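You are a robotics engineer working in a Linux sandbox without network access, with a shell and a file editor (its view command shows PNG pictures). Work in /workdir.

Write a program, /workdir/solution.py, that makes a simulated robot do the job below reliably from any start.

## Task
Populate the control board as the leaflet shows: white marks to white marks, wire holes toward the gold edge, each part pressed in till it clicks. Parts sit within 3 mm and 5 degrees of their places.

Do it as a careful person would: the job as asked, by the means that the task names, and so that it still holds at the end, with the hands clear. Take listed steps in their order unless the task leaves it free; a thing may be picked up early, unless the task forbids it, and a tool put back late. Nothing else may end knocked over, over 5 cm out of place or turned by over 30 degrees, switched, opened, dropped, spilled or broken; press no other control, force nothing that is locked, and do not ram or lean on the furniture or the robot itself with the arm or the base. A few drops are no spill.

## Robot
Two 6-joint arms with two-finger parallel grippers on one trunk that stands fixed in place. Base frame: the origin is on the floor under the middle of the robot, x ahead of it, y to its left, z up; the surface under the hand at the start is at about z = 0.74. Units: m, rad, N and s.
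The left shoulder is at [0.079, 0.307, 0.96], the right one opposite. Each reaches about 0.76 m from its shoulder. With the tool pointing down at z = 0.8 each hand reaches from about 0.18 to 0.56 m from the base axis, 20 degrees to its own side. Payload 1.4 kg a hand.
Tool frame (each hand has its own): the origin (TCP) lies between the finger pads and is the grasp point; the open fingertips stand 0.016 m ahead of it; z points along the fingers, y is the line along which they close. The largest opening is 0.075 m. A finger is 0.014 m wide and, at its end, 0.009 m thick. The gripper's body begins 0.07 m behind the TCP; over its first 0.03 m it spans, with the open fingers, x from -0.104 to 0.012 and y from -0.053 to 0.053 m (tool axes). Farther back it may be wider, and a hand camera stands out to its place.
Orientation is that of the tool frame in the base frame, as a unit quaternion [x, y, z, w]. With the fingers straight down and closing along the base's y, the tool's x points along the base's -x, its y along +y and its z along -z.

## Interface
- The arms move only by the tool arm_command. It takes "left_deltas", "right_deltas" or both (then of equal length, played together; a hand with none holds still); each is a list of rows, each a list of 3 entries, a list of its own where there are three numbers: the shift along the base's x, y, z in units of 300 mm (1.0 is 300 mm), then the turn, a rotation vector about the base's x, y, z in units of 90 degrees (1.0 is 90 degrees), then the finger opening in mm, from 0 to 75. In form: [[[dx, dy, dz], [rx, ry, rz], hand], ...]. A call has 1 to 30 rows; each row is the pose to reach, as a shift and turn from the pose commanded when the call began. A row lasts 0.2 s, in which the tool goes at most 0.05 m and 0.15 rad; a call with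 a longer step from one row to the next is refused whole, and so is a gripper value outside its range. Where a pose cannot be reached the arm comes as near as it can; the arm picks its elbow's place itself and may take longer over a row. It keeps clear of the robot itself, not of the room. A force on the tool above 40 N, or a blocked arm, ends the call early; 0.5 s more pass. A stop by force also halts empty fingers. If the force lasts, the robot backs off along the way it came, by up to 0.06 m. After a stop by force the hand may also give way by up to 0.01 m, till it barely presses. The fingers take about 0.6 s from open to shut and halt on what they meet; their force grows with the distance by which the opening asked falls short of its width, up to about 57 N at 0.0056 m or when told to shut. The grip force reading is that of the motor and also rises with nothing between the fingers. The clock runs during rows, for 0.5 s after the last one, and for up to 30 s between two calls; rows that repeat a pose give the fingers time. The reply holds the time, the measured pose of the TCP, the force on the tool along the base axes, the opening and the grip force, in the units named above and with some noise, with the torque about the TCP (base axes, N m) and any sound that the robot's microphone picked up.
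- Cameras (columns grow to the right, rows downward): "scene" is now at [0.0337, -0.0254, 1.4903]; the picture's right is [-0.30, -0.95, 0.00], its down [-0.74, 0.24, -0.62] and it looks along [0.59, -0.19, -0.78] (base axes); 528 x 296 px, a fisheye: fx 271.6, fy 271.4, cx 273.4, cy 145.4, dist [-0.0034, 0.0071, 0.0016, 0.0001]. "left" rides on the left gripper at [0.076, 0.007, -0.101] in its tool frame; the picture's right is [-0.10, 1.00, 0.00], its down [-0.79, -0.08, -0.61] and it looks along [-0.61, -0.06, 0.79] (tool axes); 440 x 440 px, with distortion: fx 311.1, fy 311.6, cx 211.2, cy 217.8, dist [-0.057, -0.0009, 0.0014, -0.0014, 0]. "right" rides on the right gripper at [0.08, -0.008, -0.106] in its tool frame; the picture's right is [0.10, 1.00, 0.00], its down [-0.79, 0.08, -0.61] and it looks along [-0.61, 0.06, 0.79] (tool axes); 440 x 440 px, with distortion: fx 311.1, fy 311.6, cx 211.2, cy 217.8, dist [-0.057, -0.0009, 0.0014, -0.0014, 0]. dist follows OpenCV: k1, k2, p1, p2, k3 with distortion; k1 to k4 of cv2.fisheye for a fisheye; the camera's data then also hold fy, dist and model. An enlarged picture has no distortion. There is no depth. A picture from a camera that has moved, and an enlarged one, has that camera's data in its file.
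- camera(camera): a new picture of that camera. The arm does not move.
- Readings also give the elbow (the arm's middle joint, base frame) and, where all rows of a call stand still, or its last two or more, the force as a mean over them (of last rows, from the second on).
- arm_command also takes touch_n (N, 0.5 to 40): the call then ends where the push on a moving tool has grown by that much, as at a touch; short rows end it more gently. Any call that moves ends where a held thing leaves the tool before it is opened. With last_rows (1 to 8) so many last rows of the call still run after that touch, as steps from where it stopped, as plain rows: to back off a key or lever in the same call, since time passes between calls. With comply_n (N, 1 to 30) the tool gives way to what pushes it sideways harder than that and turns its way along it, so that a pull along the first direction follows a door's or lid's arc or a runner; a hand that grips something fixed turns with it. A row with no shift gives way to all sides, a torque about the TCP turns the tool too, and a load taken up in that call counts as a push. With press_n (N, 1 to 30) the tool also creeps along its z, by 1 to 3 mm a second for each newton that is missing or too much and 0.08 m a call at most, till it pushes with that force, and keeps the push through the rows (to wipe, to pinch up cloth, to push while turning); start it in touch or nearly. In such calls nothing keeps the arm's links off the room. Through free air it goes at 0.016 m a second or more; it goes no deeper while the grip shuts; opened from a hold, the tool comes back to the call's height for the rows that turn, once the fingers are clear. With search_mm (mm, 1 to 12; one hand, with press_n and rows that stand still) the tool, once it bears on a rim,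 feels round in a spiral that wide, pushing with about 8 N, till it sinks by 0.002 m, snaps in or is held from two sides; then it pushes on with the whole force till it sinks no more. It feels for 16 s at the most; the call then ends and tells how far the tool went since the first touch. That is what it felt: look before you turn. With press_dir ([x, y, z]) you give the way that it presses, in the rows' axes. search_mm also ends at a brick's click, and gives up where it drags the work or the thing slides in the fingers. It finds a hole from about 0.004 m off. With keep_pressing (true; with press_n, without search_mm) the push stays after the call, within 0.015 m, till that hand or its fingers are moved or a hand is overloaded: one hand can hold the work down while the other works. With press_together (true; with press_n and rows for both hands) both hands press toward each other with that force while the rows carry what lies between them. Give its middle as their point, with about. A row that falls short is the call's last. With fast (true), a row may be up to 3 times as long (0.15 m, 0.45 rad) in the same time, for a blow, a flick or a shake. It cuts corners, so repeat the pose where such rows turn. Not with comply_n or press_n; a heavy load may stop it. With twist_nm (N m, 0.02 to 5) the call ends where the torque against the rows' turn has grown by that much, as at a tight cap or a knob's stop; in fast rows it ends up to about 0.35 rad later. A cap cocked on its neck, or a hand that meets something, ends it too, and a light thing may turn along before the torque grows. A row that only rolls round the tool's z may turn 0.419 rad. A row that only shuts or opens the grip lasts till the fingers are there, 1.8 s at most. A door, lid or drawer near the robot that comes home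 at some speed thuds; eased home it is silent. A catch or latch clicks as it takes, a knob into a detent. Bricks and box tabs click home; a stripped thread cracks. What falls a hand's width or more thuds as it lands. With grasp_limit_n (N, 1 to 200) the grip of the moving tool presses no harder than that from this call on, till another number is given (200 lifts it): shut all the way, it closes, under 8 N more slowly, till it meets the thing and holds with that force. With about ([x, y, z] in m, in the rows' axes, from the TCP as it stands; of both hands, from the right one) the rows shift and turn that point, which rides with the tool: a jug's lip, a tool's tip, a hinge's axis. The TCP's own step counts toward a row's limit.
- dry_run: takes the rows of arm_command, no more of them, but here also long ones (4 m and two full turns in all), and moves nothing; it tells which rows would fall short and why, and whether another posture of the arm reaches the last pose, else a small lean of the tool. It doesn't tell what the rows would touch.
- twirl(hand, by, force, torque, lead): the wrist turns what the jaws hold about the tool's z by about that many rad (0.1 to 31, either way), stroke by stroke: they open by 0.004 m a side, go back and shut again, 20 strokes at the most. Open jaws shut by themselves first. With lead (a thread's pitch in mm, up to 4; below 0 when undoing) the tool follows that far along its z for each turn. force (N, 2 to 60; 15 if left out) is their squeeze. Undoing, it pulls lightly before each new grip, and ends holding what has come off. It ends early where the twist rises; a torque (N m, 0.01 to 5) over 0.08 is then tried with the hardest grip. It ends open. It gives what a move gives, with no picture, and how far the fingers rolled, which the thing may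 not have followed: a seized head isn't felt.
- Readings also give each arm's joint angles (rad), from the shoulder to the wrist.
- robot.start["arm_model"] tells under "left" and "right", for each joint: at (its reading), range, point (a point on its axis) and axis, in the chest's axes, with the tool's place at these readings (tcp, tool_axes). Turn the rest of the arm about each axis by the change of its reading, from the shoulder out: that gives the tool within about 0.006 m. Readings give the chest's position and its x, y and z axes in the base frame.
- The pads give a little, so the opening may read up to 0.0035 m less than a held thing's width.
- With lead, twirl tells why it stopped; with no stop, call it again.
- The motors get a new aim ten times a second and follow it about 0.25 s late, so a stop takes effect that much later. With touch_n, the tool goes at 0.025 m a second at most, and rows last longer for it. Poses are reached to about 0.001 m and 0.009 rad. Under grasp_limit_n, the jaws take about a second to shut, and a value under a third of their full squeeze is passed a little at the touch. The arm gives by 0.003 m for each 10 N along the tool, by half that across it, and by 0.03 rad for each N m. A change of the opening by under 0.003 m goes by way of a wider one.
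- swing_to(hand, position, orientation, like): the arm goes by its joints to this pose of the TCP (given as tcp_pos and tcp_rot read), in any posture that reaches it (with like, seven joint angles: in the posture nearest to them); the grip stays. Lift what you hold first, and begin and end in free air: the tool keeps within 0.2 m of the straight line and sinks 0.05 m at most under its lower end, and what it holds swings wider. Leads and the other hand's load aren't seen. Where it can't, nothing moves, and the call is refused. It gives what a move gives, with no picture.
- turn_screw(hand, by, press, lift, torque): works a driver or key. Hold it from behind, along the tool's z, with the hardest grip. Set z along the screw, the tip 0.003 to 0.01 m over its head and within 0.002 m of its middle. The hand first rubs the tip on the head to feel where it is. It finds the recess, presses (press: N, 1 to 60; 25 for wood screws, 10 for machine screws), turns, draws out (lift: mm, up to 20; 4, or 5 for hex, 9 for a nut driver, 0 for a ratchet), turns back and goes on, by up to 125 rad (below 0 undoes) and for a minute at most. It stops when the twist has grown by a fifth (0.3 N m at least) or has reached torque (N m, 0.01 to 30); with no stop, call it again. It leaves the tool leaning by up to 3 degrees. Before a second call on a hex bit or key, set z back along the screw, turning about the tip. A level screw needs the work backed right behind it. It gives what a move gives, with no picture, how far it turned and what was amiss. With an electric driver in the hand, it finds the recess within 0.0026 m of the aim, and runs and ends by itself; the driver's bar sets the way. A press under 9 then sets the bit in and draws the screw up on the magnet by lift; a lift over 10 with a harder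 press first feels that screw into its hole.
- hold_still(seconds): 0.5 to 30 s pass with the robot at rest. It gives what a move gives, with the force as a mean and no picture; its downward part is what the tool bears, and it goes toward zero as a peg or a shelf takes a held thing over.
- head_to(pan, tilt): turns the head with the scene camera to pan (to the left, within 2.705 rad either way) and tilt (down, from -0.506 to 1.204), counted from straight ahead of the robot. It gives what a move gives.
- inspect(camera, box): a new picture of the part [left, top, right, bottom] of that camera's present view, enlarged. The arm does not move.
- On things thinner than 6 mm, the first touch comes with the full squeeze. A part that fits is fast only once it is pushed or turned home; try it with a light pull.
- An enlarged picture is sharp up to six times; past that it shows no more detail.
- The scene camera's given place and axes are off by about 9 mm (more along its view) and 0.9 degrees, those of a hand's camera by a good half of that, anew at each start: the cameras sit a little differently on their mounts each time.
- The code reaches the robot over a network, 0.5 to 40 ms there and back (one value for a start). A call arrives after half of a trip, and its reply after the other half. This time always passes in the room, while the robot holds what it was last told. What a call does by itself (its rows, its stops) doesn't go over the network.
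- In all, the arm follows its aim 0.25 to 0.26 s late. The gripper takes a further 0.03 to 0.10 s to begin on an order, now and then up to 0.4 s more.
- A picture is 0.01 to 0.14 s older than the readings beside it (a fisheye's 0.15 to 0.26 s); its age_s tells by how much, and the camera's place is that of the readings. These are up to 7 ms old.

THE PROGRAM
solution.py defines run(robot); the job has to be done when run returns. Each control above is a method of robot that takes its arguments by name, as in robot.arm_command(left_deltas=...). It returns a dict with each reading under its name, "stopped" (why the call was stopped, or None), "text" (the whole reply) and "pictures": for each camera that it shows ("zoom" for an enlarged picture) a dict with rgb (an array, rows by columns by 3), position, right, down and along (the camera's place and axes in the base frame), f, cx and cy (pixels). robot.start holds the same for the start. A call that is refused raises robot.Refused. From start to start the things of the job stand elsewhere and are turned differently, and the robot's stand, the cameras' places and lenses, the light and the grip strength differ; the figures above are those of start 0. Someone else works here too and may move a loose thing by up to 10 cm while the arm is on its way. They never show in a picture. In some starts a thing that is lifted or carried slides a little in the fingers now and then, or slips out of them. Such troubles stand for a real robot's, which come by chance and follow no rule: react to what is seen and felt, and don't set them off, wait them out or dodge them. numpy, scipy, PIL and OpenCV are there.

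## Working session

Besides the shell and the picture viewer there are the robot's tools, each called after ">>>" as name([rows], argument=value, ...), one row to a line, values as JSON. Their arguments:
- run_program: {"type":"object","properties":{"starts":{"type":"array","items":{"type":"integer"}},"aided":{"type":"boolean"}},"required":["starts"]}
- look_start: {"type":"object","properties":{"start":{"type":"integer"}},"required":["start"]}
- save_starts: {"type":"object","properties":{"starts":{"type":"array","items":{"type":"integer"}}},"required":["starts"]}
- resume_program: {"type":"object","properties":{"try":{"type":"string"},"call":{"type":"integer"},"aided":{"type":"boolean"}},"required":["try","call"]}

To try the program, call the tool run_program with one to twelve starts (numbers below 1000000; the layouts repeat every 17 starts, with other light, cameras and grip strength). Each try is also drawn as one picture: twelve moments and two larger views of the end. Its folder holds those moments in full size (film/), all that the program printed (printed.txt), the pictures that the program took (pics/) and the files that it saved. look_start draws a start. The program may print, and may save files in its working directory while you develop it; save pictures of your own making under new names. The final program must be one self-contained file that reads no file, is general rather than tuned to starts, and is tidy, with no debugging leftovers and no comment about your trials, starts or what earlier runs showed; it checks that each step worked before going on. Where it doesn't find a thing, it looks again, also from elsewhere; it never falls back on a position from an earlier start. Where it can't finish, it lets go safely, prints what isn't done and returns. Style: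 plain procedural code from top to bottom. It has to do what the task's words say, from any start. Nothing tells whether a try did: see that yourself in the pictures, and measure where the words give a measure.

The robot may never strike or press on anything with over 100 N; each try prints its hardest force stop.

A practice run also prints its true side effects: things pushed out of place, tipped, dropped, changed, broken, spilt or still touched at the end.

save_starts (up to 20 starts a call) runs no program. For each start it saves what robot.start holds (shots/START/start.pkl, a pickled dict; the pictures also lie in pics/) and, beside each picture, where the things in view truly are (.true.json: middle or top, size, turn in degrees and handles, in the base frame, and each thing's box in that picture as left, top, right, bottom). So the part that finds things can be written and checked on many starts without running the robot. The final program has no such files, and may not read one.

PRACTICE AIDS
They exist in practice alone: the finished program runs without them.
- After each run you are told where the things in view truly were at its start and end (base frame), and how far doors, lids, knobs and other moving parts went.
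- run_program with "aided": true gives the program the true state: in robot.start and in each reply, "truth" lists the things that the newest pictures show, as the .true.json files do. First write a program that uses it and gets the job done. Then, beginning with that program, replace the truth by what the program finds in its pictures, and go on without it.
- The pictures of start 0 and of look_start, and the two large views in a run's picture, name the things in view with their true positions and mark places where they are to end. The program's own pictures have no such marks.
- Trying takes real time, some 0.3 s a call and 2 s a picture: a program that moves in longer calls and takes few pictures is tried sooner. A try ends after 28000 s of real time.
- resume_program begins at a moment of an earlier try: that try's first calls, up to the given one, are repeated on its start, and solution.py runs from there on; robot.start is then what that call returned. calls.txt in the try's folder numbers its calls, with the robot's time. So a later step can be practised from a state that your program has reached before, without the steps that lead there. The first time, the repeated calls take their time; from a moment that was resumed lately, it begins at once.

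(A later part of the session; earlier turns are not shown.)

>>> run_program(starts=[77,78,79,80,81,82,83,84,85,86,91,93])

```text
start 77: the program ran to its end; ended at 1061 s after 674 calls; force stops 0; side effects: none; picture: runs/040_start77/film.png
truly, at the start (base frame, m): long chip middle [0.387, 0.157, 0.745], turned -21.0 degrees; short chip middle [0.399, 0.252, 0.745], turned -105.0 degrees; round blue capacitor middle [0.53, -0.26, 0.767], turned -144.0 degrees; round blue capacitor middle [0.53, -0.31, 0.767], turned -144.0 degrees; round blue capacitor middle [0.53, -0.36, 0.767], turned -144.0 degrees; black plug-in relay middle [0.665, 0.052, 0.755], turned -22.0 degrees; orange plug-in relay middle [0.545, 0.346, 0.755], turned 144.0 degrees; orange plug-in relay middle [0.542, 0.191, 0.755], turned 106.0 degrees; black plug-in relay middle [0.457, 0.236, 0.755], turned 93.0 degrees; red plug-in fuse middle [0.49, -0.23, 0.743], turned 45.0 degrees; yellow plug-in fuse middle [0.451, -0.291, 0.745], turned 123.0 degrees; purple plug-in fuse middle [0.419, -0.431, 0.743], turned 126.0 degrees; green terminal plug middle [0.378, -0.204, 0.751], turned -161.0 degrees; grey terminal plug middle [0.623, -0.195, 0.751], turned 74.0 degrees; white spacer middle [0.517, 0.149, 0.754], turned 65.0 degrees; display module middle [0.628, 0.245, 0.745], turned -84.0 degrees
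truly, at the end (base frame, m): long chip middle [0.49, 0.039, 0.762], turned -90.0 degrees; short chip middle [0.49, -0.051, 0.762], turned -90.0 degrees; round blue capacitor middle [0.438, -0.07, 0.766], turned -90.0 degrees; round blue capacitor middle [0.438, -0.006, 0.767], turned -90.0 degrees; round blue capacitor middle [0.438, 0.058, 0.767], turned -90.0 degrees; black plug-in relay middle [0.547, -0.068, 0.772], turned -90.0 degrees; orange plug-in relay middle [0.548, 0.024, 0.772], turned 90.0 degrees; orange plug-in relay middle [0.547, -0.022, 0.772], turned 89.0 degrees; black plug-in relay middle [0.548, 0.07, 0.772], turned 90.0 degrees; red plug-in fuse middle [0.478, -0.129, 0.767], turned 90.0 degrees; yellow plug-in fuse middle [0.451, -0.129, 0.767], turned 92.0 degrees; green terminal plug middle [0.556, -0.125, 0.768], turned -90.0 degrees; grey terminal plug middle [0.516, -0.126, 0.768], turned -90.0 degrees; white spacer middle [0.49, 0.08, 0.77], turned -114.0 degrees; display module middle [0.49, 0.038, 0.783], turned 90.0 degrees

start 78: the program ran to its end; ended at 1052 s after 660 calls; force stops 0; side effects: none; picture: runs/040_start78/film.png
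truly, at the start (base frame, m): long chip middle [0.42, 0.369, 0.745], turned 167.0 degrees; short chip middle [0.358, 0.446, 0.745], turned -83.0 degrees; round blue capacitor middle [0.48, -0.16, 0.767], turned -144.0 degrees; round blue capacitor middle [0.48, -0.21, 0.767], turned -144.0 degrees; round blue capacitor middle [0.48, -0.26, 0.767], turned -144.0 degrees; black plug-in relay middle [0.543, 0.367, 0.755], turned 35.0 degrees; orange plug-in relay middle [0.32, 0.144, 0.755], turned 29.0 degrees; orange plug-in relay middle [0.574, 0.068, 0.755], turned -37.0 degrees; black plug-in relay middle [0.46, 0.311, 0.755], turned 154.0 degrees; red plug-in fuse middle [0.338, -0.246, 0.743], turned 157.0 degrees; yellow plug-in fuse middle [0.544, -0.166, 0.743], turned 15.0 degrees; green terminal plug middle [0.343, -0.317, 0.751], turned 101.0 degrees; grey terminal plug middle [0.648, -0.077, 0.751], turned -85.0 degrees; white spacer middle [0.553, -0.086, 0.754], turned -7.0 degrees; white spacer middle [0.59, -0.046, 0.754], turned -18.0 degrees; display module middle [0.575, 0.214, 0.745], turned 61.0 degrees
truly, at the end (base frame, m): short chip middle [0.44, 0.048, 0.762], turned -90.0 degrees; round blue capacitor middle [0.388, 0.158, 0.767], turned -90.0 degrees; round blue capacitor middle [0.388, 0.03, 0.767], turned -90.0 degrees; round blue capacitor middle [0.388, 0.094, 0.767], turned -90.0 degrees; black plug-in relay middle [0.497, 0.033, 0.772], turned 90.0 degrees; orange plug-in relay middle [0.498, 0.125, 0.772], turned -90.0 degrees; orange plug-in relay middle [0.498, 0.078, 0.773], turned -90.0 degrees; black plug-in relay middle [0.498, 0.171, 0.772], turned 89.0 degrees; green terminal plug middle [0.506, -0.026, 0.768],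 turned -90.0 degrees; white spacer middle [0.44, 0.18, 0.77], turned -53.0 degrees; white spacer middle [0.44, 0.096, 0.77], turned -18.0 degrees; display module middle [0.44, 0.138, 0.783], turned 90.0 degrees

start 79: the program ran to its end; ended at 976 s after 624 calls; force stops 0; side effects: none; picture: runs/040_start79/film.png
truly, at the start (base frame, m): long chip middle [0.268, 0.201, 0.745], turned 104.0 degrees; short chip middle [0.28, 0.27, 0.745], turned -79.0 degrees; round blue capacitor middle [0.38, -0.21, 0.767], turned -144.0 degrees; round blue capacitor middle [0.38, -0.26, 0.767], turned -144.0 degrees; round blue capacitor middle [0.38, -0.31, 0.767], turned -144.0 degrees; black plug-in relay middle [0.344, 0.378, 0.755], turned -21.0 degrees; orange plug-in relay middle [0.317, 0.432, 0.755], turned -5.0 degrees; orange plug-in relay middle [0.574, 0.266, 0.755], turned -5.0 degrees; black plug-in relay middle [0.338, 0.3, 0.755], turned 179.0 degrees; red plug-in fuse middle [0.437, -0.364, 0.743], turned -27.0 degrees; yellow plug-in fuse middle [0.484, -0.01, 0.743], turned -8.0 degrees; purple plug-in fuse middle [0.537, -0.075, 0.743], turned 175.0 degrees; green terminal plug middle [0.228, -0.171, 0.751], turned -165.0 degrees; grey terminal plug middle [0.53, -0.241, 0.751], turned -9.0 degrees; white spacer middle [0.547, 0.076, 0.754], turned -113.0 degrees; white spacer middle [0.383, 0.216, 0.754], turned -28.0 degrees
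truly, at the end (base frame, m): long chip middle [0.34, 0.089, 0.762], turned -90.0 degrees; short chip middle [0.34, -0.002, 0.762], turned -90.0 degrees; round blue capacitor middle [0.288, -0.019, 0.766], turned -90.0 degrees; round blue capacitor middle [0.288, 0.044, 0.767], turned -90.0 degrees; round blue capacitor middle [0.288, 0.108, 0.767], turned -90.0 degrees; black plug-in relay middle [0.398, 0.121, 0.772], turned -90.0 degrees; orange plug-in relay middle [0.398, 0.075, 0.772], turned -90.0 degrees; orange plug-in relay middle [0.398, 0.028, 0.772], turned 90.0 degrees; black plug-in relay middle [0.398, -0.017, 0.772], turned 90.0 degrees; yellow plug-in fuse middle [0.301, -0.079, 0.767], turned 90.0 degrees; green terminal plug middle [0.406, -0.076, 0.768], turned -90.0 degrees; grey terminal plug middle [0.366, -0.076, 0.768], turned -90.0 degrees; white spacer middle [0.34, 0.046, 0.77], turned -68.0 degrees; white spacer middle [0.34, 0.13, 0.77], turned -147.0 degrees; display module middle [0.34, 0.088, 0.783], turned 90.0 degrees

start 80: the program ran to its end; ended at 1126 s after 705 calls; force stops 0; side effects: none; picture: runs/040_start80/film.png
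truly, at the start (base frame, m): long chip middle [0.517, 0.082, 0.745], turned 54.0 degrees; short chip middle [0.425, 0.175, 0.745], turned -149.0 degrees; round blue capacitor middle [0.38, -0.31, 0.767], turned -144.0 degrees; round blue capacitor middle [0.38, -0.36, 0.767], turned -144.0 degrees; round blue capacitor middle [0.38, -0.41, 0.767], turned -144.0 degrees; black plug-in relay middle [0.445, 0.331, 0.755], turned 88.0 degrees; orange plug-in relay middle [0.589, 0.247, 0.755], turned -50.0 degrees; orange plug-in relay middle [0.42, 0.248, 0.755], turned 68.0 degrees; black plug-in relay middle [0.354, 0.209, 0.755], turned 95.0 degrees; red plug-in fuse middle [0.233, -0.279, 0.743], turned 159.0 degrees; yellow plug-in fuse middle [0.398, -0.256, 0.743], turned -45.0 degrees; purple plug-in fuse middle [0.267, -0.469, 0.743], turned 83.0 degrees; green terminal plug middle [0.478, -0.432, 0.751], turned 119.0 degrees; grey terminal plug middle [0.22, -0.439, 0.751], turned -163.0 degrees; white spacer middle [0.461, -0.27, 0.754], turned 90.0 degrees; white spacer middle [0.482, -0.202, 0.754], turned -92.0 degrees
truly, at the end (base frame, m): long chip middle [0.34, -0.012, 0.762], turned -90.0 degrees; short chip middle [0.34, -0.101, 0.762], turned -90.0 degrees; round blue capacitor middle [0.288, 0.008, 0.768], turned -90.0 degrees; round blue capacitor middle [0.288, -0.055, 0.768], turned -90.0 degrees; round blue capacitor middle [0.288, -0.12, 0.767], turned -90.0 degrees; black plug-in relay middle [0.397, 0.02, 0.772], turned 90.0 degrees; orange plug-in relay middle [0.398, -0.072, 0.772], turned -90.0 degrees; orange plug-in relay middle [0.398, -0.025, 0.772], turned 90.0 degrees; black plug-in relay middle [0.398, -0.118, 0.772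], turned 90.0 degrees; yellow plug-in fuse middle [0.301, -0.179, 0.767], turned 90.0 degrees; green terminal plug middle [0.406, -0.175, 0.767], turned -90.0 degrees; grey terminal plug middle [0.366, -0.176, 0.767], turned -90.0 degrees; white spacer middle [0.34, -0.054, 0.77], turned -136.0 degrees; white spacer middle [0.34, 0.03, 0.77], turned 29.0 degrees; display module middle [0.34, -0.012, 0.783], turned -90.0 degrees

start 81: the program ran to its end; ended at 1072 s after 653 calls; force stops 0; side effects: none; picture: runs/040_start81/film.png
truly, at the start (base frame, m): long chip middle [0.323, 0.312, 0.745], turned 54.0 degrees; short chip middle [0.313, 0.431, 0.745], turned 53.0 degrees; round blue capacitor middle [0.43, -0.11, 0.767], turned -144.0 degrees; round blue capacitor middle [0.43, -0.16, 0.767], turned -144.0 degrees; round blue capacitor middle [0.43, -0.21, 0.767], turned -144.0 degrees; black plug-in relay middle [0.455, 0.488, 0.755], turned 19.0 degrees; orange plug-in relay middle [0.572, 0.291, 0.755], turned -82.0 degrees; orange plug-in relay middle [0.562, 0.175, 0.755], turned 151.0 degrees; black plug-in relay middle [0.271, 0.298, 0.755], turned -73.0 degrees; red plug-in fuse middle [0.605, -0.178, 0.743], turned 22.0 degrees; yellow plug-in fuse middle [0.505, 0.144, 0.743], turned -115.0 degrees; purple plug-in fuse middle [0.588, 0.065, 0.743], turned -110.0 degrees; green terminal plug middle [0.488, -0.053, 0.751], turned -1.0 degrees; grey terminal plug middle [0.373, -0.126, 0.751], turned -108.0 degrees; white spacer middle [0.566, 0.111, 0.754], turned -15.0 degrees; white spacer middle [0.255, -0.011, 0.754], turned 147.0 degrees
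truly, at the end (base frame, m): long chip middle [0.39, 0.188, 0.761], turned -90.0 degrees; short chip middle [0.39, 0.098, 0.762], turned -90.0 degrees; round blue capacitor middle [0.338, 0.207, 0.766], turned -90.0 degrees; round blue capacitor middle [0.338, 0.079, 0.767], turned -90.0 degrees; round blue capacitor middle [0.338, 0.143, 0.767], turned -90.0 degrees; black plug-in relay middle [0.448, 0.22, 0.772], turned 90.0 degrees; orange plug-in relay middle [0.448, 0.128, 0.772], turned 90.0 degrees; orange plug-in relay middle [0.448, 0.174, 0.772], turned -90.0 degrees; black plug-in relay middle [0.448, 0.082, 0.772], turned -90.0 degrees; yellow plug-in fuse middle [0.351, 0.021, 0.767], turned 90.0 degrees; purple plug-in fuse middle [0.324, 0.021, 0.767], turned 90.0 degrees; green terminal plug middle [0.456, 0.024, 0.768], turned -90.0 degrees; grey terminal plug middle [0.416, 0.024, 0.767], turned -90.0 degrees; white spacer middle [0.39, 0.146, 0.77], turned 30.0 degrees; white spacer middle [0.39, 0.23, 0.77], turned 26.0 degrees; display module middle [0.39, 0.188, 0.783], turned -90.0 degrees

start 82: the program ran to its end; ended at 1209 s after 599 calls; force stops 0; side effects: none; picture: runs/040_start82/film.png
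truly, at the start (base frame, m): long chip middle [0.42, 0.341, 0.745], turned 2.0 degrees; short chip middle [0.436, 0.121, 0.745], turned 116.0 degrees; round blue capacitor middle [0.43, -0.31, 0.767], turned -144.0 degrees; round blue capacitor middle [0.43, -0.36, 0.767], turned -144.0 degrees; round blue capacitor middle [0.43, -0.41, 0.767], turned -144.0 degrees; black plug-in relay middle [0.29, 0.194, 0.755], turned 44.0 degrees; orange plug-in relay middle [0.322, 0.099, 0.755], turned 109.0 degrees; orange plug-in relay middle [0.407, 0.249, 0.755], turned 54.0 degrees; black plug-in relay middle [0.276, -0.01, 0.755], turned 81.0 degrees; red plug-in fuse middle [0.516, -0.249, 0.743], turned -53.0 degrees; yellow plug-in fuse middle [0.614, -0.08, 0.743], turned 148.0 degrees; green terminal plug middle [0.472, -0.275, 0.751], turned -91.0 degrees; grey terminal plug middle [0.552, -0.086, 0.751], turned 42.0 degrees; white spacer middle [0.267, 0.097, 0.754], turned 105.0 degrees; white spacer middle [0.434, -0.248, 0.754], turned 126.0 degrees; display module middle [0.298, 0.283, 0.745], turned -103.0 degrees
truly, at the end (base frame, m): long chip middle [0.39, -0.012, 0.761], turned -89.0 degrees; short chip middle [0.39, -0.102, 0.761], turned -90.0 degrees; round blue capacitor middle [0.431, 0.162, 0.749], turned -89.0 degrees; round blue capacitor middle [0.338, -0.057, 0.767], turned -90.0 degrees; round blue capacitor middle [0.338, 0.007, 0.766], turned -90.0 degrees; black plug-in relay middle [0.29, 0.194, 0.755], turned 44.0 degrees; orange plug-in relay middle [0.322, 0.099, 0.755], turned 109.0 degrees; orange plug-in relay middle [0.407, 0.249, 0.755], turned 54.0 degrees; black plug-in relay middle [0.276, -0.01, 0.755], turned 81.0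 degrees; red plug-in fuse middle [0.516, -0.249, 0.743], turned -53.0 degrees; yellow plug-in fuse middle [0.614, -0.08, 0.743], turned 148.0 degrees; green terminal plug middle [0.472, -0.275, 0.751], turned -91.0 degrees; grey terminal plug middle [0.552, -0.086, 0.751], turned 42.0 degrees; white spacer middle [0.434, -0.248, 0.754], turned 126.0 degrees; display module middle [0.298, 0.283, 0.745], turned -103.0 degrees
FAILED capacitor
Not done: the capacitor is not seated at C3.
Not done: the black relay is not seated at K1.
Not done: the orange relay is not seated at K2.
Not done: the orange relay is not seated at K3.
Not done: the black relay is not seated at K4.
Not done: the red fuse is not seated at 10 A.
Not done: the yellow fuse is not seated at 20 A.
Not done: the purple fuse is not seated at 3 A.
Not done: the grey plug is not seated at J4.
Not done: the green plug is not seated at J6.
Not done: the spacer is not seated at left pin.
Not done: the spacer is not seated at right pin.
Not done: the display is not seated at right pin.

start 83: the program ran to its end; ended at 1079 s after 666 calls; force stops 0; side effects: none; picture: runs/040_start83/film.png
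truly, at the start (base frame, m): long chip middle [0.583, 0.354, 0.745], turned 23.0 degrees; short chip middle [0.608, 0.123, 0.745], turned 47.0 degrees; round blue capacitor middle [0.48, -0.26, 0.767], turned -144.0 degrees; round blue capacitor middle [0.48, -0.31, 0.767], turned -144.0 degrees; round blue capacitor middle [0.48, -0.36, 0.767], turned -144.0 degrees; black plug-in relay middle [0.399, 0.451, 0.755], turned 42.0 degrees; orange plug-in relay middle [0.558, 0.255, 0.755], turned 62.0 degrees; orange plug-in relay middle [0.349, 0.349, 0.755], turned 85.0 degrees; black plug-in relay middle [0.316, 0.108, 0.755], turned -66.0 degrees; green terminal plug middle [0.672, -0.101, 0.751], turned 124.0 degrees; grey terminal plug middle [0.306, -0.348, 0.751], turned -21.0 degrees; white spacer middle [0.484, 0.144, 0.754], turned -144.0 degrees; white spacer middle [0.569, -0.326, 0.754], turned 35.0 degrees; display module middle [0.419, 0.261, 0.745], turned 172.0 degrees
truly, at the end (base frame, m): short chip middle [0.44, -0.052, 0.763], turned -90.0 degrees; round blue capacitor middle [0.388, 0.058, 0.767], turned -90.0 degrees; round blue capacitor middle [0.388, -0.071, 0.766], turned -90.0 degrees; round blue capacitor middle [0.388, -0.006, 0.767], turned -90.0 degrees; black plug-in relay middle [0.498, -0.068, 0.772], turned 90.0 degrees; orange plug-in relay middle [0.497, 0.024, 0.772], turned 91.0 degrees; orange plug-in relay middle [0.497, -0.022, 0.772], turned -89.0 degrees; black plug-in relay middle [0.498, 0.07, 0.772], turned -90.0 degrees; red plug-in fuse middle [0.428, -0.129, 0.767], turned 90.0 degrees; yellow plug-in fuse middle [0.401, -0.129, 0.767], turned 90.0 degrees; purple plug-in fuse middle [0.374, -0.129, 0.767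], turned 91.0 degrees; green terminal plug middle [0.506, -0.126, 0.768], turned -90.0 degrees; grey terminal plug middle [0.466, -0.126, 0.767], turned -90.0 degrees; white spacer middle [0.44, 0.08, 0.77], turned -99.0 degrees; white spacer middle [0.44, -0.004, 0.77], turned 95.0 degrees; display module middle [0.44, 0.038, 0.783], turned 90.0 degrees

start 84: the program ran to its end; ended at 1170 s after 735 calls; force stops 0; side effects: none; picture: runs/040_start84/film.png
truly, at the start (base frame, m): long chip middle [0.51, 0.384, 0.745], turned 7.0 degrees; short chip middle [0.393, 0.299, 0.745], turned 124.0 degrees; round blue capacitor middle [0.48, -0.26, 0.767], turned -144.0 degrees; round blue capacitor middle [0.48, -0.31, 0.767], turned -144.0 degrees; round blue capacitor middle [0.48, -0.36, 0.767], turned -144.0 degrees; black plug-in relay middle [0.634, 0.058, 0.755], turned 178.0 degrees; orange plug-in relay middle [0.396, 0.155, 0.755], turned -179.0 degrees; orange plug-in relay middle [0.402, 0.226, 0.755], turned -76.0 degrees; black plug-in relay middle [0.415, 0.363, 0.755], turned -62.0 degrees; red plug-in fuse middle [0.647, -0.375, 0.743], turned 43.0 degrees; yellow plug-in fuse middle [0.604, 0.008, 0.743], turned 76.0 degrees; purple plug-in fuse middle [0.483, -0.41, 0.743], turned -56.0 degrees; green terminal plug middle [0.639, -0.174, 0.751], turned 115.0 degrees; grey terminal plug middle [0.57, -0.203, 0.751], turned -105.0 degrees; white spacer middle [0.57, 0.064, 0.754], turned 57.0 degrees; display module middle [0.556, 0.19, 0.745], turned 89.0 degrees
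truly, at the end (base frame, m): short chip middle [0.44, -0.052, 0.761], turned -90.0 degrees; round blue capacitor middle [0.388, 0.058, 0.767], turned -90.0 degrees; round blue capacitor middle [0.388, -0.07, 0.767], turned -90.0 degrees; round blue capacitor middle [0.388, -0.006, 0.767], turned -90.0 degrees; black plug-in relay middle [0.498, -0.068, 0.772], turned 89.0 degrees; orange plug-in relay middle [0.497, 0.024, 0.772], turned -90.0 degrees; orange plug-in relay middle [0.498, -0.021, 0.772], turned -90.0 degrees; black plug-in relay middle [0.498, 0.071, 0.772], turned -90.0 degrees; yellow plug-in fuse middle [0.401, -0.129, 0.767], turned 90.0 degrees; green terminal plug middle [0.506, -0.126, 0.768], turned -90.0 degrees; grey terminal plug middle [0.466, -0.125, 0.768], turned -90.0 degrees; white spacer middle [0.44, 0.08, 0.77], turned 44.0 degrees; white spacer middle [0.44, -0.004, 0.77], turned -23.0 degrees; display module middle [0.44, 0.038, 0.783], turned -90.0 degrees

start 85: the program ran to its end; ended at 1202 s after 728 calls; force stops 0; side effects: none; picture: runs/040_start85/film.png
truly, at the start (base frame, m): long chip middle [0.458, 0.138, 0.745], turned -133.0 degrees; short chip middle [0.516, 0.279, 0.745], turned 51.0 degrees; round blue capacitor middle [0.43, -0.26, 0.767], turned -144.0 degrees; round blue capacitor middle [0.43, -0.31, 0.767], turned -144.0 degrees; round blue capacitor middle [0.43, -0.36, 0.767], turned -144.0 degrees; black plug-in relay middle [0.598, 0.236, 0.755], turned 19.0 degrees; orange plug-in relay middle [0.397, 0.422, 0.755], turned -130.0 degrees; orange plug-in relay middle [0.551, 0.113, 0.755], turned -134.0 degrees; black plug-in relay middle [0.273, 0.051, 0.755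], turned -54.0 degrees; red plug-in fuse middle [0.354, -0.254, 0.743], turned -169.0 degrees; yellow plug-in fuse middle [0.279, -0.006, 0.743], turned -101.0 degrees; purple plug-in fuse middle [0.277, -0.253, 0.743], turned -62.0 degrees; green terminal plug middle [0.371, -0.435, 0.751], turned -12.0 degrees; grey terminal plug middle [0.556, -0.238, 0.751], turned -143.0 degrees; white spacer middle [0.35, -0.214, 0.754], turned -135.0 degrees; display module middle [0.421, 0.218, 0.745], turned 164.0 degrees
truly, at the end (base frame, m): long chip middle [0.39, 0.038, 0.763], turned -90.0 degrees; short chip middle [0.39, -0.053, 0.762], turned -90.0 degrees; round blue capacitor middle [0.338, 0.057, 0.767], turned -90.0 degrees; round blue capacitor middle [0.338, -0.071, 0.767], turned -90.0 degrees; round blue capacitor middle [0.338, -0.007, 0.767], turned -90.0 degrees; black plug-in relay middle [0.447, -0.068, 0.772], turned -90.0 degrees; orange plug-in relay middle [0.448, -0.023, 0.772], turned 90.0 degrees; orange plug-in relay middle [0.448, 0.023, 0.772], turned -90.0 degrees; black plug-in relay middle [0.448, 0.07, 0.772], turned 90.0 degrees; red plug-in fuse middle [0.378, -0.129, 0.767], turned 90.0 degrees; yellow plug-in fuse middle [0.351, -0.129, 0.767], turned 90.0 degrees; purple plug-in fuse middle [0.324, -0.13, 0.767], turned 90.0 degrees; green terminal plug middle [0.456, -0.126, 0.768], turned -90.0 degrees; grey terminal plug middle [0.416, -0.126, 0.767], turned -90.0 degrees; white spacer middle [0.39, -0.004, 0.77], turned 164.0 degrees; white spacer middle [0.39, 0.08, 0.77], turned -45.0 degrees

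start 86: the program ran to its end; ended at 1047 s after 680 calls; force stops 0; side effects: none; picture: runs/040_start86/film.png
truly, at the start (base frame, m): long chip middle [0.53, 0.379, 0.745], turned -142.0 degrees; short chip middle [0.45, 0.243, 0.745], turned -149.0 degrees; round blue capacitor middle [0.48, -0.16, 0.767], turned -144.0 degrees; round blue capacitor middle [0.48, -0.21, 0.767], turned -144.0 degrees; round blue capacitor middle [0.48, -0.26, 0.767], turned -144.0 degrees; black plug-in relay middle [0.409, 0.305, 0.755], turned 15.0 degrees; orange plug-in relay middle [0.462, 0.311, 0.755], turned -162.0 degrees; orange plug-in relay middle [0.507, 0.222, 0.755], turned 20.0 degrees; black plug-in relay middle [0.551, 0.435, 0.755], turned -13.0 degrees; purple plug-in fuse middle [0.348, -0.392, 0.743], turned -151.0 degrees; green terminal plug middle [0.625, -0.228, 0.751], turned -125.0 degrees; grey terminal plug middle [0.605, -0.143, 0.751], turned 178.0 degrees; white spacer middle [0.481, 0.374, 0.754], turned -159.0 degrees; display module middle [0.603, 0.233, 0.745], turned 7.0 degrees
truly, at the end (base frame, m): short chip middle [0.44, 0.049, 0.762], turned -90.0 degrees; round blue capacitor middle [0.388, 0.158, 0.767], turned -90.0 degrees; round blue capacitor middle [0.388, 0.03, 0.766], turned -90.0 degrees; round blue capacitor middle [0.388, 0.094, 0.767], turned -90.0 degrees; black plug-in relay middle [0.497, 0.17, 0.772], turned 90.0 degrees; orange plug-in relay middle [0.498, 0.125, 0.772], turned 90.0 degrees; orange plug-in relay middle [0.498, 0.079, 0.772], turned -90.0 degrees; black plug-in relay middle [0.498, 0.033, 0.772], turned -91.0 degrees; yellow plug-in fuse middle [0.401, -0.029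, 0.767], turned 90.0 degrees; green terminal plug middle [0.506, -0.026, 0.768], turned -90.0 degrees; grey terminal plug middle [0.466, -0.026, 0.767], turned -90.0 degrees; white spacer middle [0.44, 0.18, 0.77], turned 64.0 degrees; white spacer middle [0.44, 0.096, 0.77], turned -107.0 degrees; display module middle [0.44, 0.138, 0.783], turned -90.0 degrees

start 91: the program ran to its end; ended at 1231 s after 741 calls; force stops 0; side effects: none; picture: runs/040_start91/film.png
truly, at the start (base frame, m): long chip middle [0.429, 0.459, 0.745], turned -145.0 degrees; short chip middle [0.261, 0.429, 0.745], turned -34.0 degrees; round blue capacitor middle [0.38, -0.11, 0.767], turned -144.0 degrees; round blue capacitor middle [0.38, -0.16, 0.767], turned -144.0 degrees; round blue capacitor middle [0.38, -0.21, 0.767], turned -144.0 degrees; black plug-in relay middle [0.244, 0.322, 0.755], turned -75.0 degrees; orange plug-in relay middle [0.537, 0.508, 0.755], turned 77.0 degrees; orange plug-in relay middle [0.639, 0.35, 0.755], turned -122.0 degrees; black plug-in relay middle [0.545, 0.228, 0.755], turned 7.0 degrees; red plug-in fuse middle [0.223, -0.067, 0.743], turned -164.0 degrees; yellow plug-in fuse middle [0.205, 0.006, 0.743], turned 100.0 degrees; purple plug-in fuse middle [0.247, -0.202, 0.743], turned -61.0 degrees; green terminal plug middle [0.536, -0.001, 0.751], turned -86.0 degrees; grey terminal plug middle [0.218, -0.245, 0.751], turned -81.0 degrees; white spacer middle [0.392, -0.065, 0.754], turned -77.0 degrees; white spacer middle [0.421, -0.25, 0.754], turned 81.0 degrees
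truly, at the end (base frame, m): long chip middle [0.34, 0.188, 0.762], turned -90.0 degrees; short chip middle [0.34, 0.098, 0.762], turned -90.0 degrees; round blue capacitor middle [0.288, 0.208, 0.767], turned -90.0 degrees; round blue capacitor middle [0.288, 0.079, 0.767], turned -90.0 degrees; round blue capacitor middle [0.288, 0.143, 0.767], turned -90.0 degrees; black plug-in relay middle [0.398, 0.22, 0.772], turned -90.0 degrees; orange plug-in relay middle [0.398, 0.174, 0.772], turned 90.0 degrees; orange plug-in relay middle [0.398, 0.128, 0.773], turned -90.0 degrees; black plug-in relay middle [0.398, 0.082, 0.772], turned -90.0 degrees; green terminal plug middle [0.406, 0.024, 0.768], turned -90.0 degrees; grey terminal plug middle [0.366, 0.024, 0.767], turned -90.0 degrees; white spacer middle [0.34, 0.23, 0.77], turned 133.0 degrees; white spacer middle [0.34, 0.146, 0.77], turned -175.0 degrees; display module middle [0.34, 0.188, 0.783], turned 90.0 degrees

start 93: the program ran to its end; ended at 1580 s after 697 calls; force stops 0; side effects: none; picture: runs/040_start93/film.png
truly, at the start (base frame, m): long chip middle [0.654, 0.113, 0.745], turned -1.0 degrees; short chip middle [0.401, 0.349, 0.745], turned 88.0 degrees; round blue capacitor middle [0.53, -0.11, 0.767], turned -144.0 degrees; round blue capacitor middle [0.53, -0.16, 0.767], turned -144.0 degrees; round blue capacitor middle [0.53, -0.21, 0.767], turned -144.0 degrees; black plug-in relay middle [0.416, 0.419, 0.755], turned -152.0 degrees; orange plug-in relay middle [0.591, 0.517, 0.755], turned -154.0 degrees; orange plug-in relay middle [0.466, 0.459, 0.755], turned -168.0 degrees; black plug-in relay middle [0.518, 0.356, 0.755], turned -164.0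 degrees; red plug-in fuse middle [0.585, -0.112, 0.743], turned -161.0 degrees; yellow plug-in fuse middle [0.628, -0.24, 0.743], turned 63.0 degrees; purple plug-in fuse middle [0.628, 0.056, 0.743], turned 1.0 degrees; green terminal plug middle [0.474, -0.214, 0.751], turned 150.0 degrees; grey terminal plug middle [0.493, -0.269, 0.751], turned -15.0 degrees; white spacer middle [0.551, -0.063, 0.754], turned 116.0 degrees; white spacer middle [0.373, -0.055, 0.754], turned -143.0 degrees
truly, at the end (base frame, m): long chip middle [0.474, 0.186, 0.765], turned -88.0 degrees; short chip middle [0.476, 0.096, 0.767], turned -89.0 degrees; round blue capacitor middle [0.421, 0.205, 0.772], turned -88.0 degrees; round blue capacitor middle [0.423, 0.14, 0.772], turned -88.0 degrees; round blue capacitor middle [0.425, 0.076, 0.773], turned -88.0 degrees; black plug-in relay middle [0.531, 0.219, 0.774], turned -89.0 degrees; orange plug-in relay middle [0.534, 0.128, 0.774], turned 91.0 degrees; orange plug-in relay middle [0.532, 0.174, 0.773], turned -88.0 degrees; black plug-in relay middle [0.518, 0.356, 0.755], turned -164.0 degrees; purple plug-in fuse middle [0.628, 0.056, 0.743], turned 1.0 degrees; green terminal plug middle [0.474, -0.214, 0.751], turned 150.0 degrees; grey terminal plug middle [0.493, -0.269, 0.751], turned -15.0 degrees; display module middle [0.549, 0.415, 0.745], turned -168.0 degrees
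FAILED black relay
Not done: the black relay is not seated at K4.
Not done: the red fuse is not seated at 10 A.
Not done: the yellow fuse is not seated at 20 A.
Not done: the purple fuse is not seated at 3 A.
Not done: the grey plug is not seated at J4.
Not done: the green plug is not seated at J6.
Not done: the spacer is not seated at left pin.
Not done: the spacer is not seated at right pin.
Not done: the display is not seated at right pin.
```

```bash
cd /workdir && python3 dev/sum.py 040 2>&1 | tail -40; wc -l src/*.py
```

```text
040_start77 17  | 
040_start78 17 lonchi@60:wiggle1 dis@579:noclick1,LOST1,stop1,survey2,closer1 | 
040_start79 17 cap@194:slid1,lowscore1 | 
040_start80 17 lonchi@60:wiggle1,thumb1 cap@134:wiggle1,thumb1 cap@192:wiggle1,thumb1 cap@245:survey1,closer1 | 
040_start81 17 lonchi@61:wiggle1,thumb1 yelfus@375:LOST1,survey1,layover2 | 
040_start82 5 lonchi@60:wiggle2,thumb1 shochi@114:wiggle1,thumb1 cap@244:survey69,closer3,elsewhere63,FAILED |  at J4.
Not done: the green plug is not seated at J6.
Not done: the spacer is not seated at left pin.
Not done: the spacer is not seated at right pin.
Not done: the display is not seated at right pin.
040_start83 17 lonchi@60:wiggle1,thumb1 | 
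040_start84 17 lonchi@61:wiggle1,thumb1 shochi@100:wiggle1,thumb1 blarel@330:wiggle1,stop1,slid1,thumb2 | 
040_start85 17 orarel@230:noclick1,LOST1,stop1,survey1,closer2 orarel@317:wiggle2,nosight5,slid2,lowscore1,entered9 | 
040_start86 17 lonchi@59:wiggle1 cap@109:wiggle1,thumb1 cap@191:wiggle1,thumb1 | 
040_start91 17 cap@183:slid1 blarel@223:survey1,closer2 orarel@310:wiggle1 yelfus@439:reach3,survey1,drag1 purfus@533:survey1,drag1 | 
040_start93 9 lonchi@61:wiggle1,survey1,thumb1,closer1 cap@157:layover2 cap@219:stop1 blarel@389:survey14,closer14,FAILED |  at J4.
Not done: the green plug is not seated at J6.
Not done: the spacer is not seated at left pin.
Not done: the spacer is not seated at right pin.
Not done: the display is not seated at right pin.
    65 src/00_head.py
    86 src/10_kin.py
   122 src/20_board.py
   141 src/22_solids.py
    81 src/24_shapes.py
    34 src/25_job.py
   120 src/26_find.py
   176 src/28_survey.py
   140 src/30_cal.py
   225 src/40_room.py
   255 src/50_plan.py
   288 src/60_pick.py
   183 src/70_seat.py
   131 src/80_run.py
  2047 total
```

```bash
cd /workdir && ls runs/040_start82 runs/040_start93 && wc -l runs/040_start82/dbg.txt && cut -c1-220 runs/040_start82/dbg.txt | tail -50; cat runs/040_start82/printed.txt | tail
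```

```text
runs/040_start82:
calls.txt
case0283.pkl
case0387.pkl
case0500.pkl
d0064_seen.jpg
d0071_grasp.jpg
d0088_grasp.jpg
d0106_stands.jpg
d0121_seen.jpg
d0135_grasp.jpg
d0154_stands.jpg
d0167_seen.jpg
d0183_seen.jpg
d0194_grasp.jpg
d0208_seen.jpg
d0222_seen.jpg
d0229_grasp.jpg
d0249_seen.jpg
d0266_seen.jpg
d0283_closer.jpg
d0387_closer.jpg
d0500_closer.jpg
dbg.txt
film
film.png
log.pkl
pics
printed.txt
solution.py

runs/040_start93:
calls.txt
case0084.pkl
case0410.pkl
case0432.pkl
case0454.pkl
case0476.pkl
case0498.pkl
case0520.pkl
case0542.pkl
case0564.pkl
case0586.pkl
case0608.pkl
case0630.pkl
case0652.pkl
case0674.pkl
case0696.pkl
d0066_seen.jpg
d0084_closer.jpg
d0088_seen.jpg
d0097_grasp.jpg
d0117_stands.jpg
d0131_seen.jpg
d0139_grasp.jpg
d0164_seen.jpg
d0180_seen.jpg
d0190_grasp.jpg
d0201_seen.jpg
d0210_grasp.jpg
d0226_seen.jpg
d0242_seen.jpg
d0251_grasp.jpg
d0264_seen.jpg
d0278_seen.jpg
d0282_seen.jpg
d0291_grasp.jpg
d0305_seen.jpg
d0313_grasp.jpg
d0327_seen.jpg
d0331_seen.jpg
d0338_grasp.jpg
d0355_seen.jpg
d0359_seen.jpg
d0367_grasp.jpg
d0393_seen.jpg
d0410_closer.jpg
d0415_seen.jpg
d0432_closer.jpg
d0437_seen.jpg
d0454_closer.jpg
d0459_seen.jpg
d0476_closer.jpg
d0481_seen.jpg
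d0498_closer.jpg
d0503_seen.jpg
d0520_closer.jpg
d0525_seen.jpg
d0542_closer.jpg
d0547_seen.jpg
d0564_closer.jpg
d0569_seen.jpg
d0586_closer.jpg
d0591_seen.jpg
d0608_closer.jpg
d0613_seen.jpg
d0630_closer.jpg
d0635_seen.jpg
d0652_closer.jpg
d0657_seen.jpg
d0674_closer.jpg
d0679_seen.jpg
d0696_closer.jpg
dbg.txt
film
film.png
log.pkl
pics
printed.txt
solution.py
260 runs/040_start82/dbg.txt
494    fallen black relay score=0.47 share=0.65 at=[-64.9  67.3  33.2]
494    fallen capacitor score=0.83 share=0.93 at=[ 42.1 240.4  -5.5]
494 survey [('capacitor', 0.78), ('black relay', 0.77)]
500 closer capacitor score=0.46 at=[ 42.1 244.6  -7.1] up=[0.4 0.9 0. ] fallen=True
500    fallen capacitor score=0.83 share=0.93 at=[ 42.1 240.4  -5.5]
500 survey []
506 survey []
506 elsewhere at=[-70.   0. -16.] missing=['capacitor']
510 survey []
510 elsewhere at=[ 70.   0. -16.] missing=['capacitor']
516 survey []
516 elsewhere at=[ -70. -140.  -16.] missing=['capacitor']
521    fallen capacitor score=0.36 share=1 at=[-162.9   86.1  -28.9]
521 survey []
521 elsewhere at=[-70. 140. -16.] missing=['capacitor']
528 survey []
528 elsewhere at=[  70. -140.  -16.] missing=['capacitor']
533 survey []
533 elsewhere at=[ 70. 140. -16.] missing=['capacitor']
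538 survey []
538 elsewhere at=[210.   0. -16.] missing=['capacitor']
542 survey []
542 elsewhere at=[ -70. -280.  -16.] missing=['capacitor']
546 survey []
546 elsewhere at=[ 210. -140.  -16.] missing=['capacitor']
549 survey []
549 elsewhere at=[  70. -280.  -16.] missing=['capacitor']
553 survey []
553 elsewhere at=[-70. 280. -16.] missing=['capacitor']
557 survey []
557 elsewhere at=[210. 140. -16.] missing=['capacitor']
560 survey []
560 elsewhere at=[ 70. 280. -16.] missing=['capacitor']
565 survey []
565 elsewhere at=[ 210. -280.  -16.] missing=['capacitor']
570 survey []
570 elsewhere at=[210. 280. -16.] missing=['capacitor']
575 survey []
575 elsewhere at=[ -70. -420.  -16.] missing=['capacitor']
579 survey []
579 elsewhere at=[  70. -420.  -16.] missing=['capacitor']
584 survey []
584 elsewhere at=[-70. 420. -16.] missing=['capacitor']
587 survey []
587 elsewhere at=[ 70. 420. -16.] missing=['capacitor']
592 survey []
592 elsewhere at=[ 210. -420.  -16.] missing=['capacitor']
597 survey []
597 elsewhere at=[210. 420. -16.] missing=['capacitor']
597 no choice 0
Not done: the orange relay is not seated at K3.
Not done: the black relay is not seated at K4.
Not done: the red fuse is not seated at 10 A.
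Not done: the yellow fuse is not seated at 20 A.
Not done: the purple fuse is not seated at 3 A.
Not done: the grey plug is not seated at J4.
Not done: the green plug is not seated at J6.
Not done: the spacer is not seated at left pin.
Not done: the spacer is not seated at right pin.
Not done: the display is not seated at right pin.
```

```bash
cd /workdir && grep -n -v -E "elsewhere|survey \[\]" runs/040_start82/dbg.txt | cut -c1-200 | awk -F: '$2+0>=190 || 1' | sed -n 60,140p; head -5 runs/040_start82/printed.txt
```

```text
60:169 down miss=[ 3.3  2.2  1.7 -1.4  1.9 -0.7] height=15.95 spare=10
61:171 down again miss=[ 7.2  7.2  2.5 -1.7  2.1 -1.6]
62:172 shut gap=15.90 width=18.00
63:177 set down cost=5.15 at=[ 178.1 -223.4    5.8] miss=[-0.9  6.4 -3.8 -0.5 -0.4  1. ]
64:179 layover (np.int64(239), np.int64(1), np.int64(12))
65:180 choice right cost=1.28 tilt=-35.00 width=18.00 at=[ 180.  -220.    -6.9]
66:183 seen capacitor score=0.84 shift=[ 2.8  3.6 -0.3] yaw=0.16
67:189 down miss=[-0.7  7.3 -1.6 -0.6 -0.9 -0.3] height=6.10 spare=10
68:190 shut gap=16.60 width=18.00
69:194 grasp score=0.73 change=[-0.5 13.4 -2.8  1.8 -0.3 -2.5]
70:198 board ok=True
71:198 entered miss=[-0.5  0.4 10.7] tilt=-35.77
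72:199 pressed force=5 miss=[-6.  -2.9  1.7 -0.5 -0.6  5.1] felt=[0.5 0.7 4.9]
73:200       ! snap None []
74:200 pressed force=12 miss=[-10.6  -0.5   0.8  -0.9  -1.5  -2.6] felt=[-0.4  1.2 11.8]
75:201 eased miss=[-1.3 -5.9  2.4  0.1 -0.2 -0.6] felt=[-1.9 -1.3  1.3]
76:203 left clicked=True
77:203 ===== capacitor
78:204 choice right cost=3.87 tilt=35.00 width=18.00 at=[  41.6 -280.5   11.1]
79:208 seen capacitor score=0.84 shift=[-0.9 -0.9  0. ] yaw=0
80:210 down miss=[ 1.2 -1.8 -1.7  0.8  0.3  0.2] height=18.60 spare=10
81:211 shut gap=16.40 width=18.00
82:216 set down cost=5.15 at=[ 176.1 -226.8    5.7] miss=[ 0.9 -1.5 -0.4  0.4  0.4  1.4]
83:218 layover (np.int64(239), np.int64(1), np.int64(11))
84:219 choice right cost=1.28 tilt=-35.00 width=18.00 at=[ 180.  -220.    -6.9]
85:222 seen capacitor score=0.85 shift=[ 2.5  5.3 -0.4] yaw=0.85
86:224 down miss=[-1.9  8.4  3.  -1.4  0.1 -1.1] height=6.10 spare=10
87:225 shut gap=16.30 width=18.00
88:229 grasp score=0.75 change=[-2.7  4.8 -4.2  0.5 -0.2 -1.8]
89:234 board ok=True
90:234 entered miss=[ 0.9  1.6 12.4] tilt=-35.28
91:239 board ok=True
92:239 entered miss=[ 0.3  0.1 11.5] tilt=-35.28
93:240 pressed force=5 miss=[-3.3 -2.5  5.3 -1.6 -0.4  5.2] felt=[0.9 0.7 3.8]
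94:241       ! snap None []
95:241 pressed force=12 miss=[-8.4 -0.   5.2 -2.3 -1.1 -2.2] felt=[ 0.6  0.6 10.1]
96:242 eased miss=[-1.6 -5.   6.3 -1.   0.4  0.1] felt=[ 0.2 -0.2  1. ]
97:244 left clicked=True
98:244 ===== capacitor
99:245 choice right cost=3.87 tilt=35.00 width=18.00 at=[  41.5 -230.4   11.1]
100:249 seen capacitor score=0.83 shift=[-2.5 -0.2 -0.1] yaw=0
101:251 down miss=[ 2.7  0.4 -2.9  0.3  0.1 -0.3] height=18.60 spare=10
102:252 shut gap=15.80 width=18.00
103:257 set down cost=5.15 at=[ 40.  232.    5.9] miss=[-0.6 -2.6 -1.8  0.2  0.2  1.4]
104:259 layover (np.int64(0), np.int64(1), np.int64(11))
105:262 choice left cost=1.28 tilt=-35.00 width=18.00 at=[ 40.  240.   -6.9]
106:266 seen capacitor score=0.44 shift=[ 1.  -2.2 -0. ] yaw=0.00
107:277    fallen black relay score=0.46 share=0.67 at=[-65.   40.9  33.7]
108:277    fallen black relay score=0.47 share=0.66 at=[-64.9  67.3  33.2]
109:277    fallen capacitor score=0.83 share=0.94 at=[ 42.1 240.2  -5.3]
110:277 survey [('capacitor', 0.78), ('black relay', 0.76)]
111:283 closer capacitor score=0.46 at=[ 40.8 242.6  -7.1] up=[0.4 0.9 0. ] fallen=True
112:283    fallen capacitor score=0.83 share=0.94 at=[ 42.1 240.2  -5.3]
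120:299    fallen capacitor score=0.38 share=1 at=[-168.    81.3  -17.3]
157:372 no choice 0
158:381    fallen black relay score=0.47 share=0.66 at=[-65.   40.8  33.7]
159:381    fallen black relay score=0.47 share=0.64 at=[-64.9  67.3  33.2]
160:381    fallen capacitor score=0.83 share=0.94 at=[ 42.2 240.5  -5.7]
161:381 survey [('capacitor', 0.78), ('black relay', 0.77)]
162:387 closer capacitor score=0.46 at=[ 43.2 244.   -7.1] up=[0.4 0.9 0. ] fallen=True
163:387    fallen capacitor score=0.83 share=0.94 at=[ 42.2 240.5  -5.7]
171:408    fallen capacitor score=0.35 share=1 at=[-159.7   89.     4.3]
190:447    fallen capacitor score=0.47 share=1 at=[ 43.5 245.3  -7.1]
209:484 no choice 0
210:494    fallen black relay score=0.47 share=0.67 at=[-65.   40.9  33.7]
211:494    fallen black relay score=0.47 share=0.65 at=[-64.9  67.3  33.2]
212:494    fallen capacitor score=0.83 share=0.93 at=[ 42.1 240.4  -5.5]
213:494 survey [('capacitor', 0.78), ('black relay', 0.77)]
214:500 closer capacitor score=0.46 at=[ 42.1 244.6  -7.1] up=[0.4 0.9 0. ] fallen=True
215:500    fallen capacitor score=0.83 share=0.93 at=[ 42.1 240.4  -5.5]
223:521    fallen capacitor score=0.36 share=1 at=[-162.9   86.1  -28.9]
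260:597 no choice 0
FAILED capacitor
Not done: the capacitor is not seated at C3.
Not done: the black relay is not seated at K1.
Not done: the orange relay is not seated at K2.
Not done: the orange relay is not seated at K3.
```

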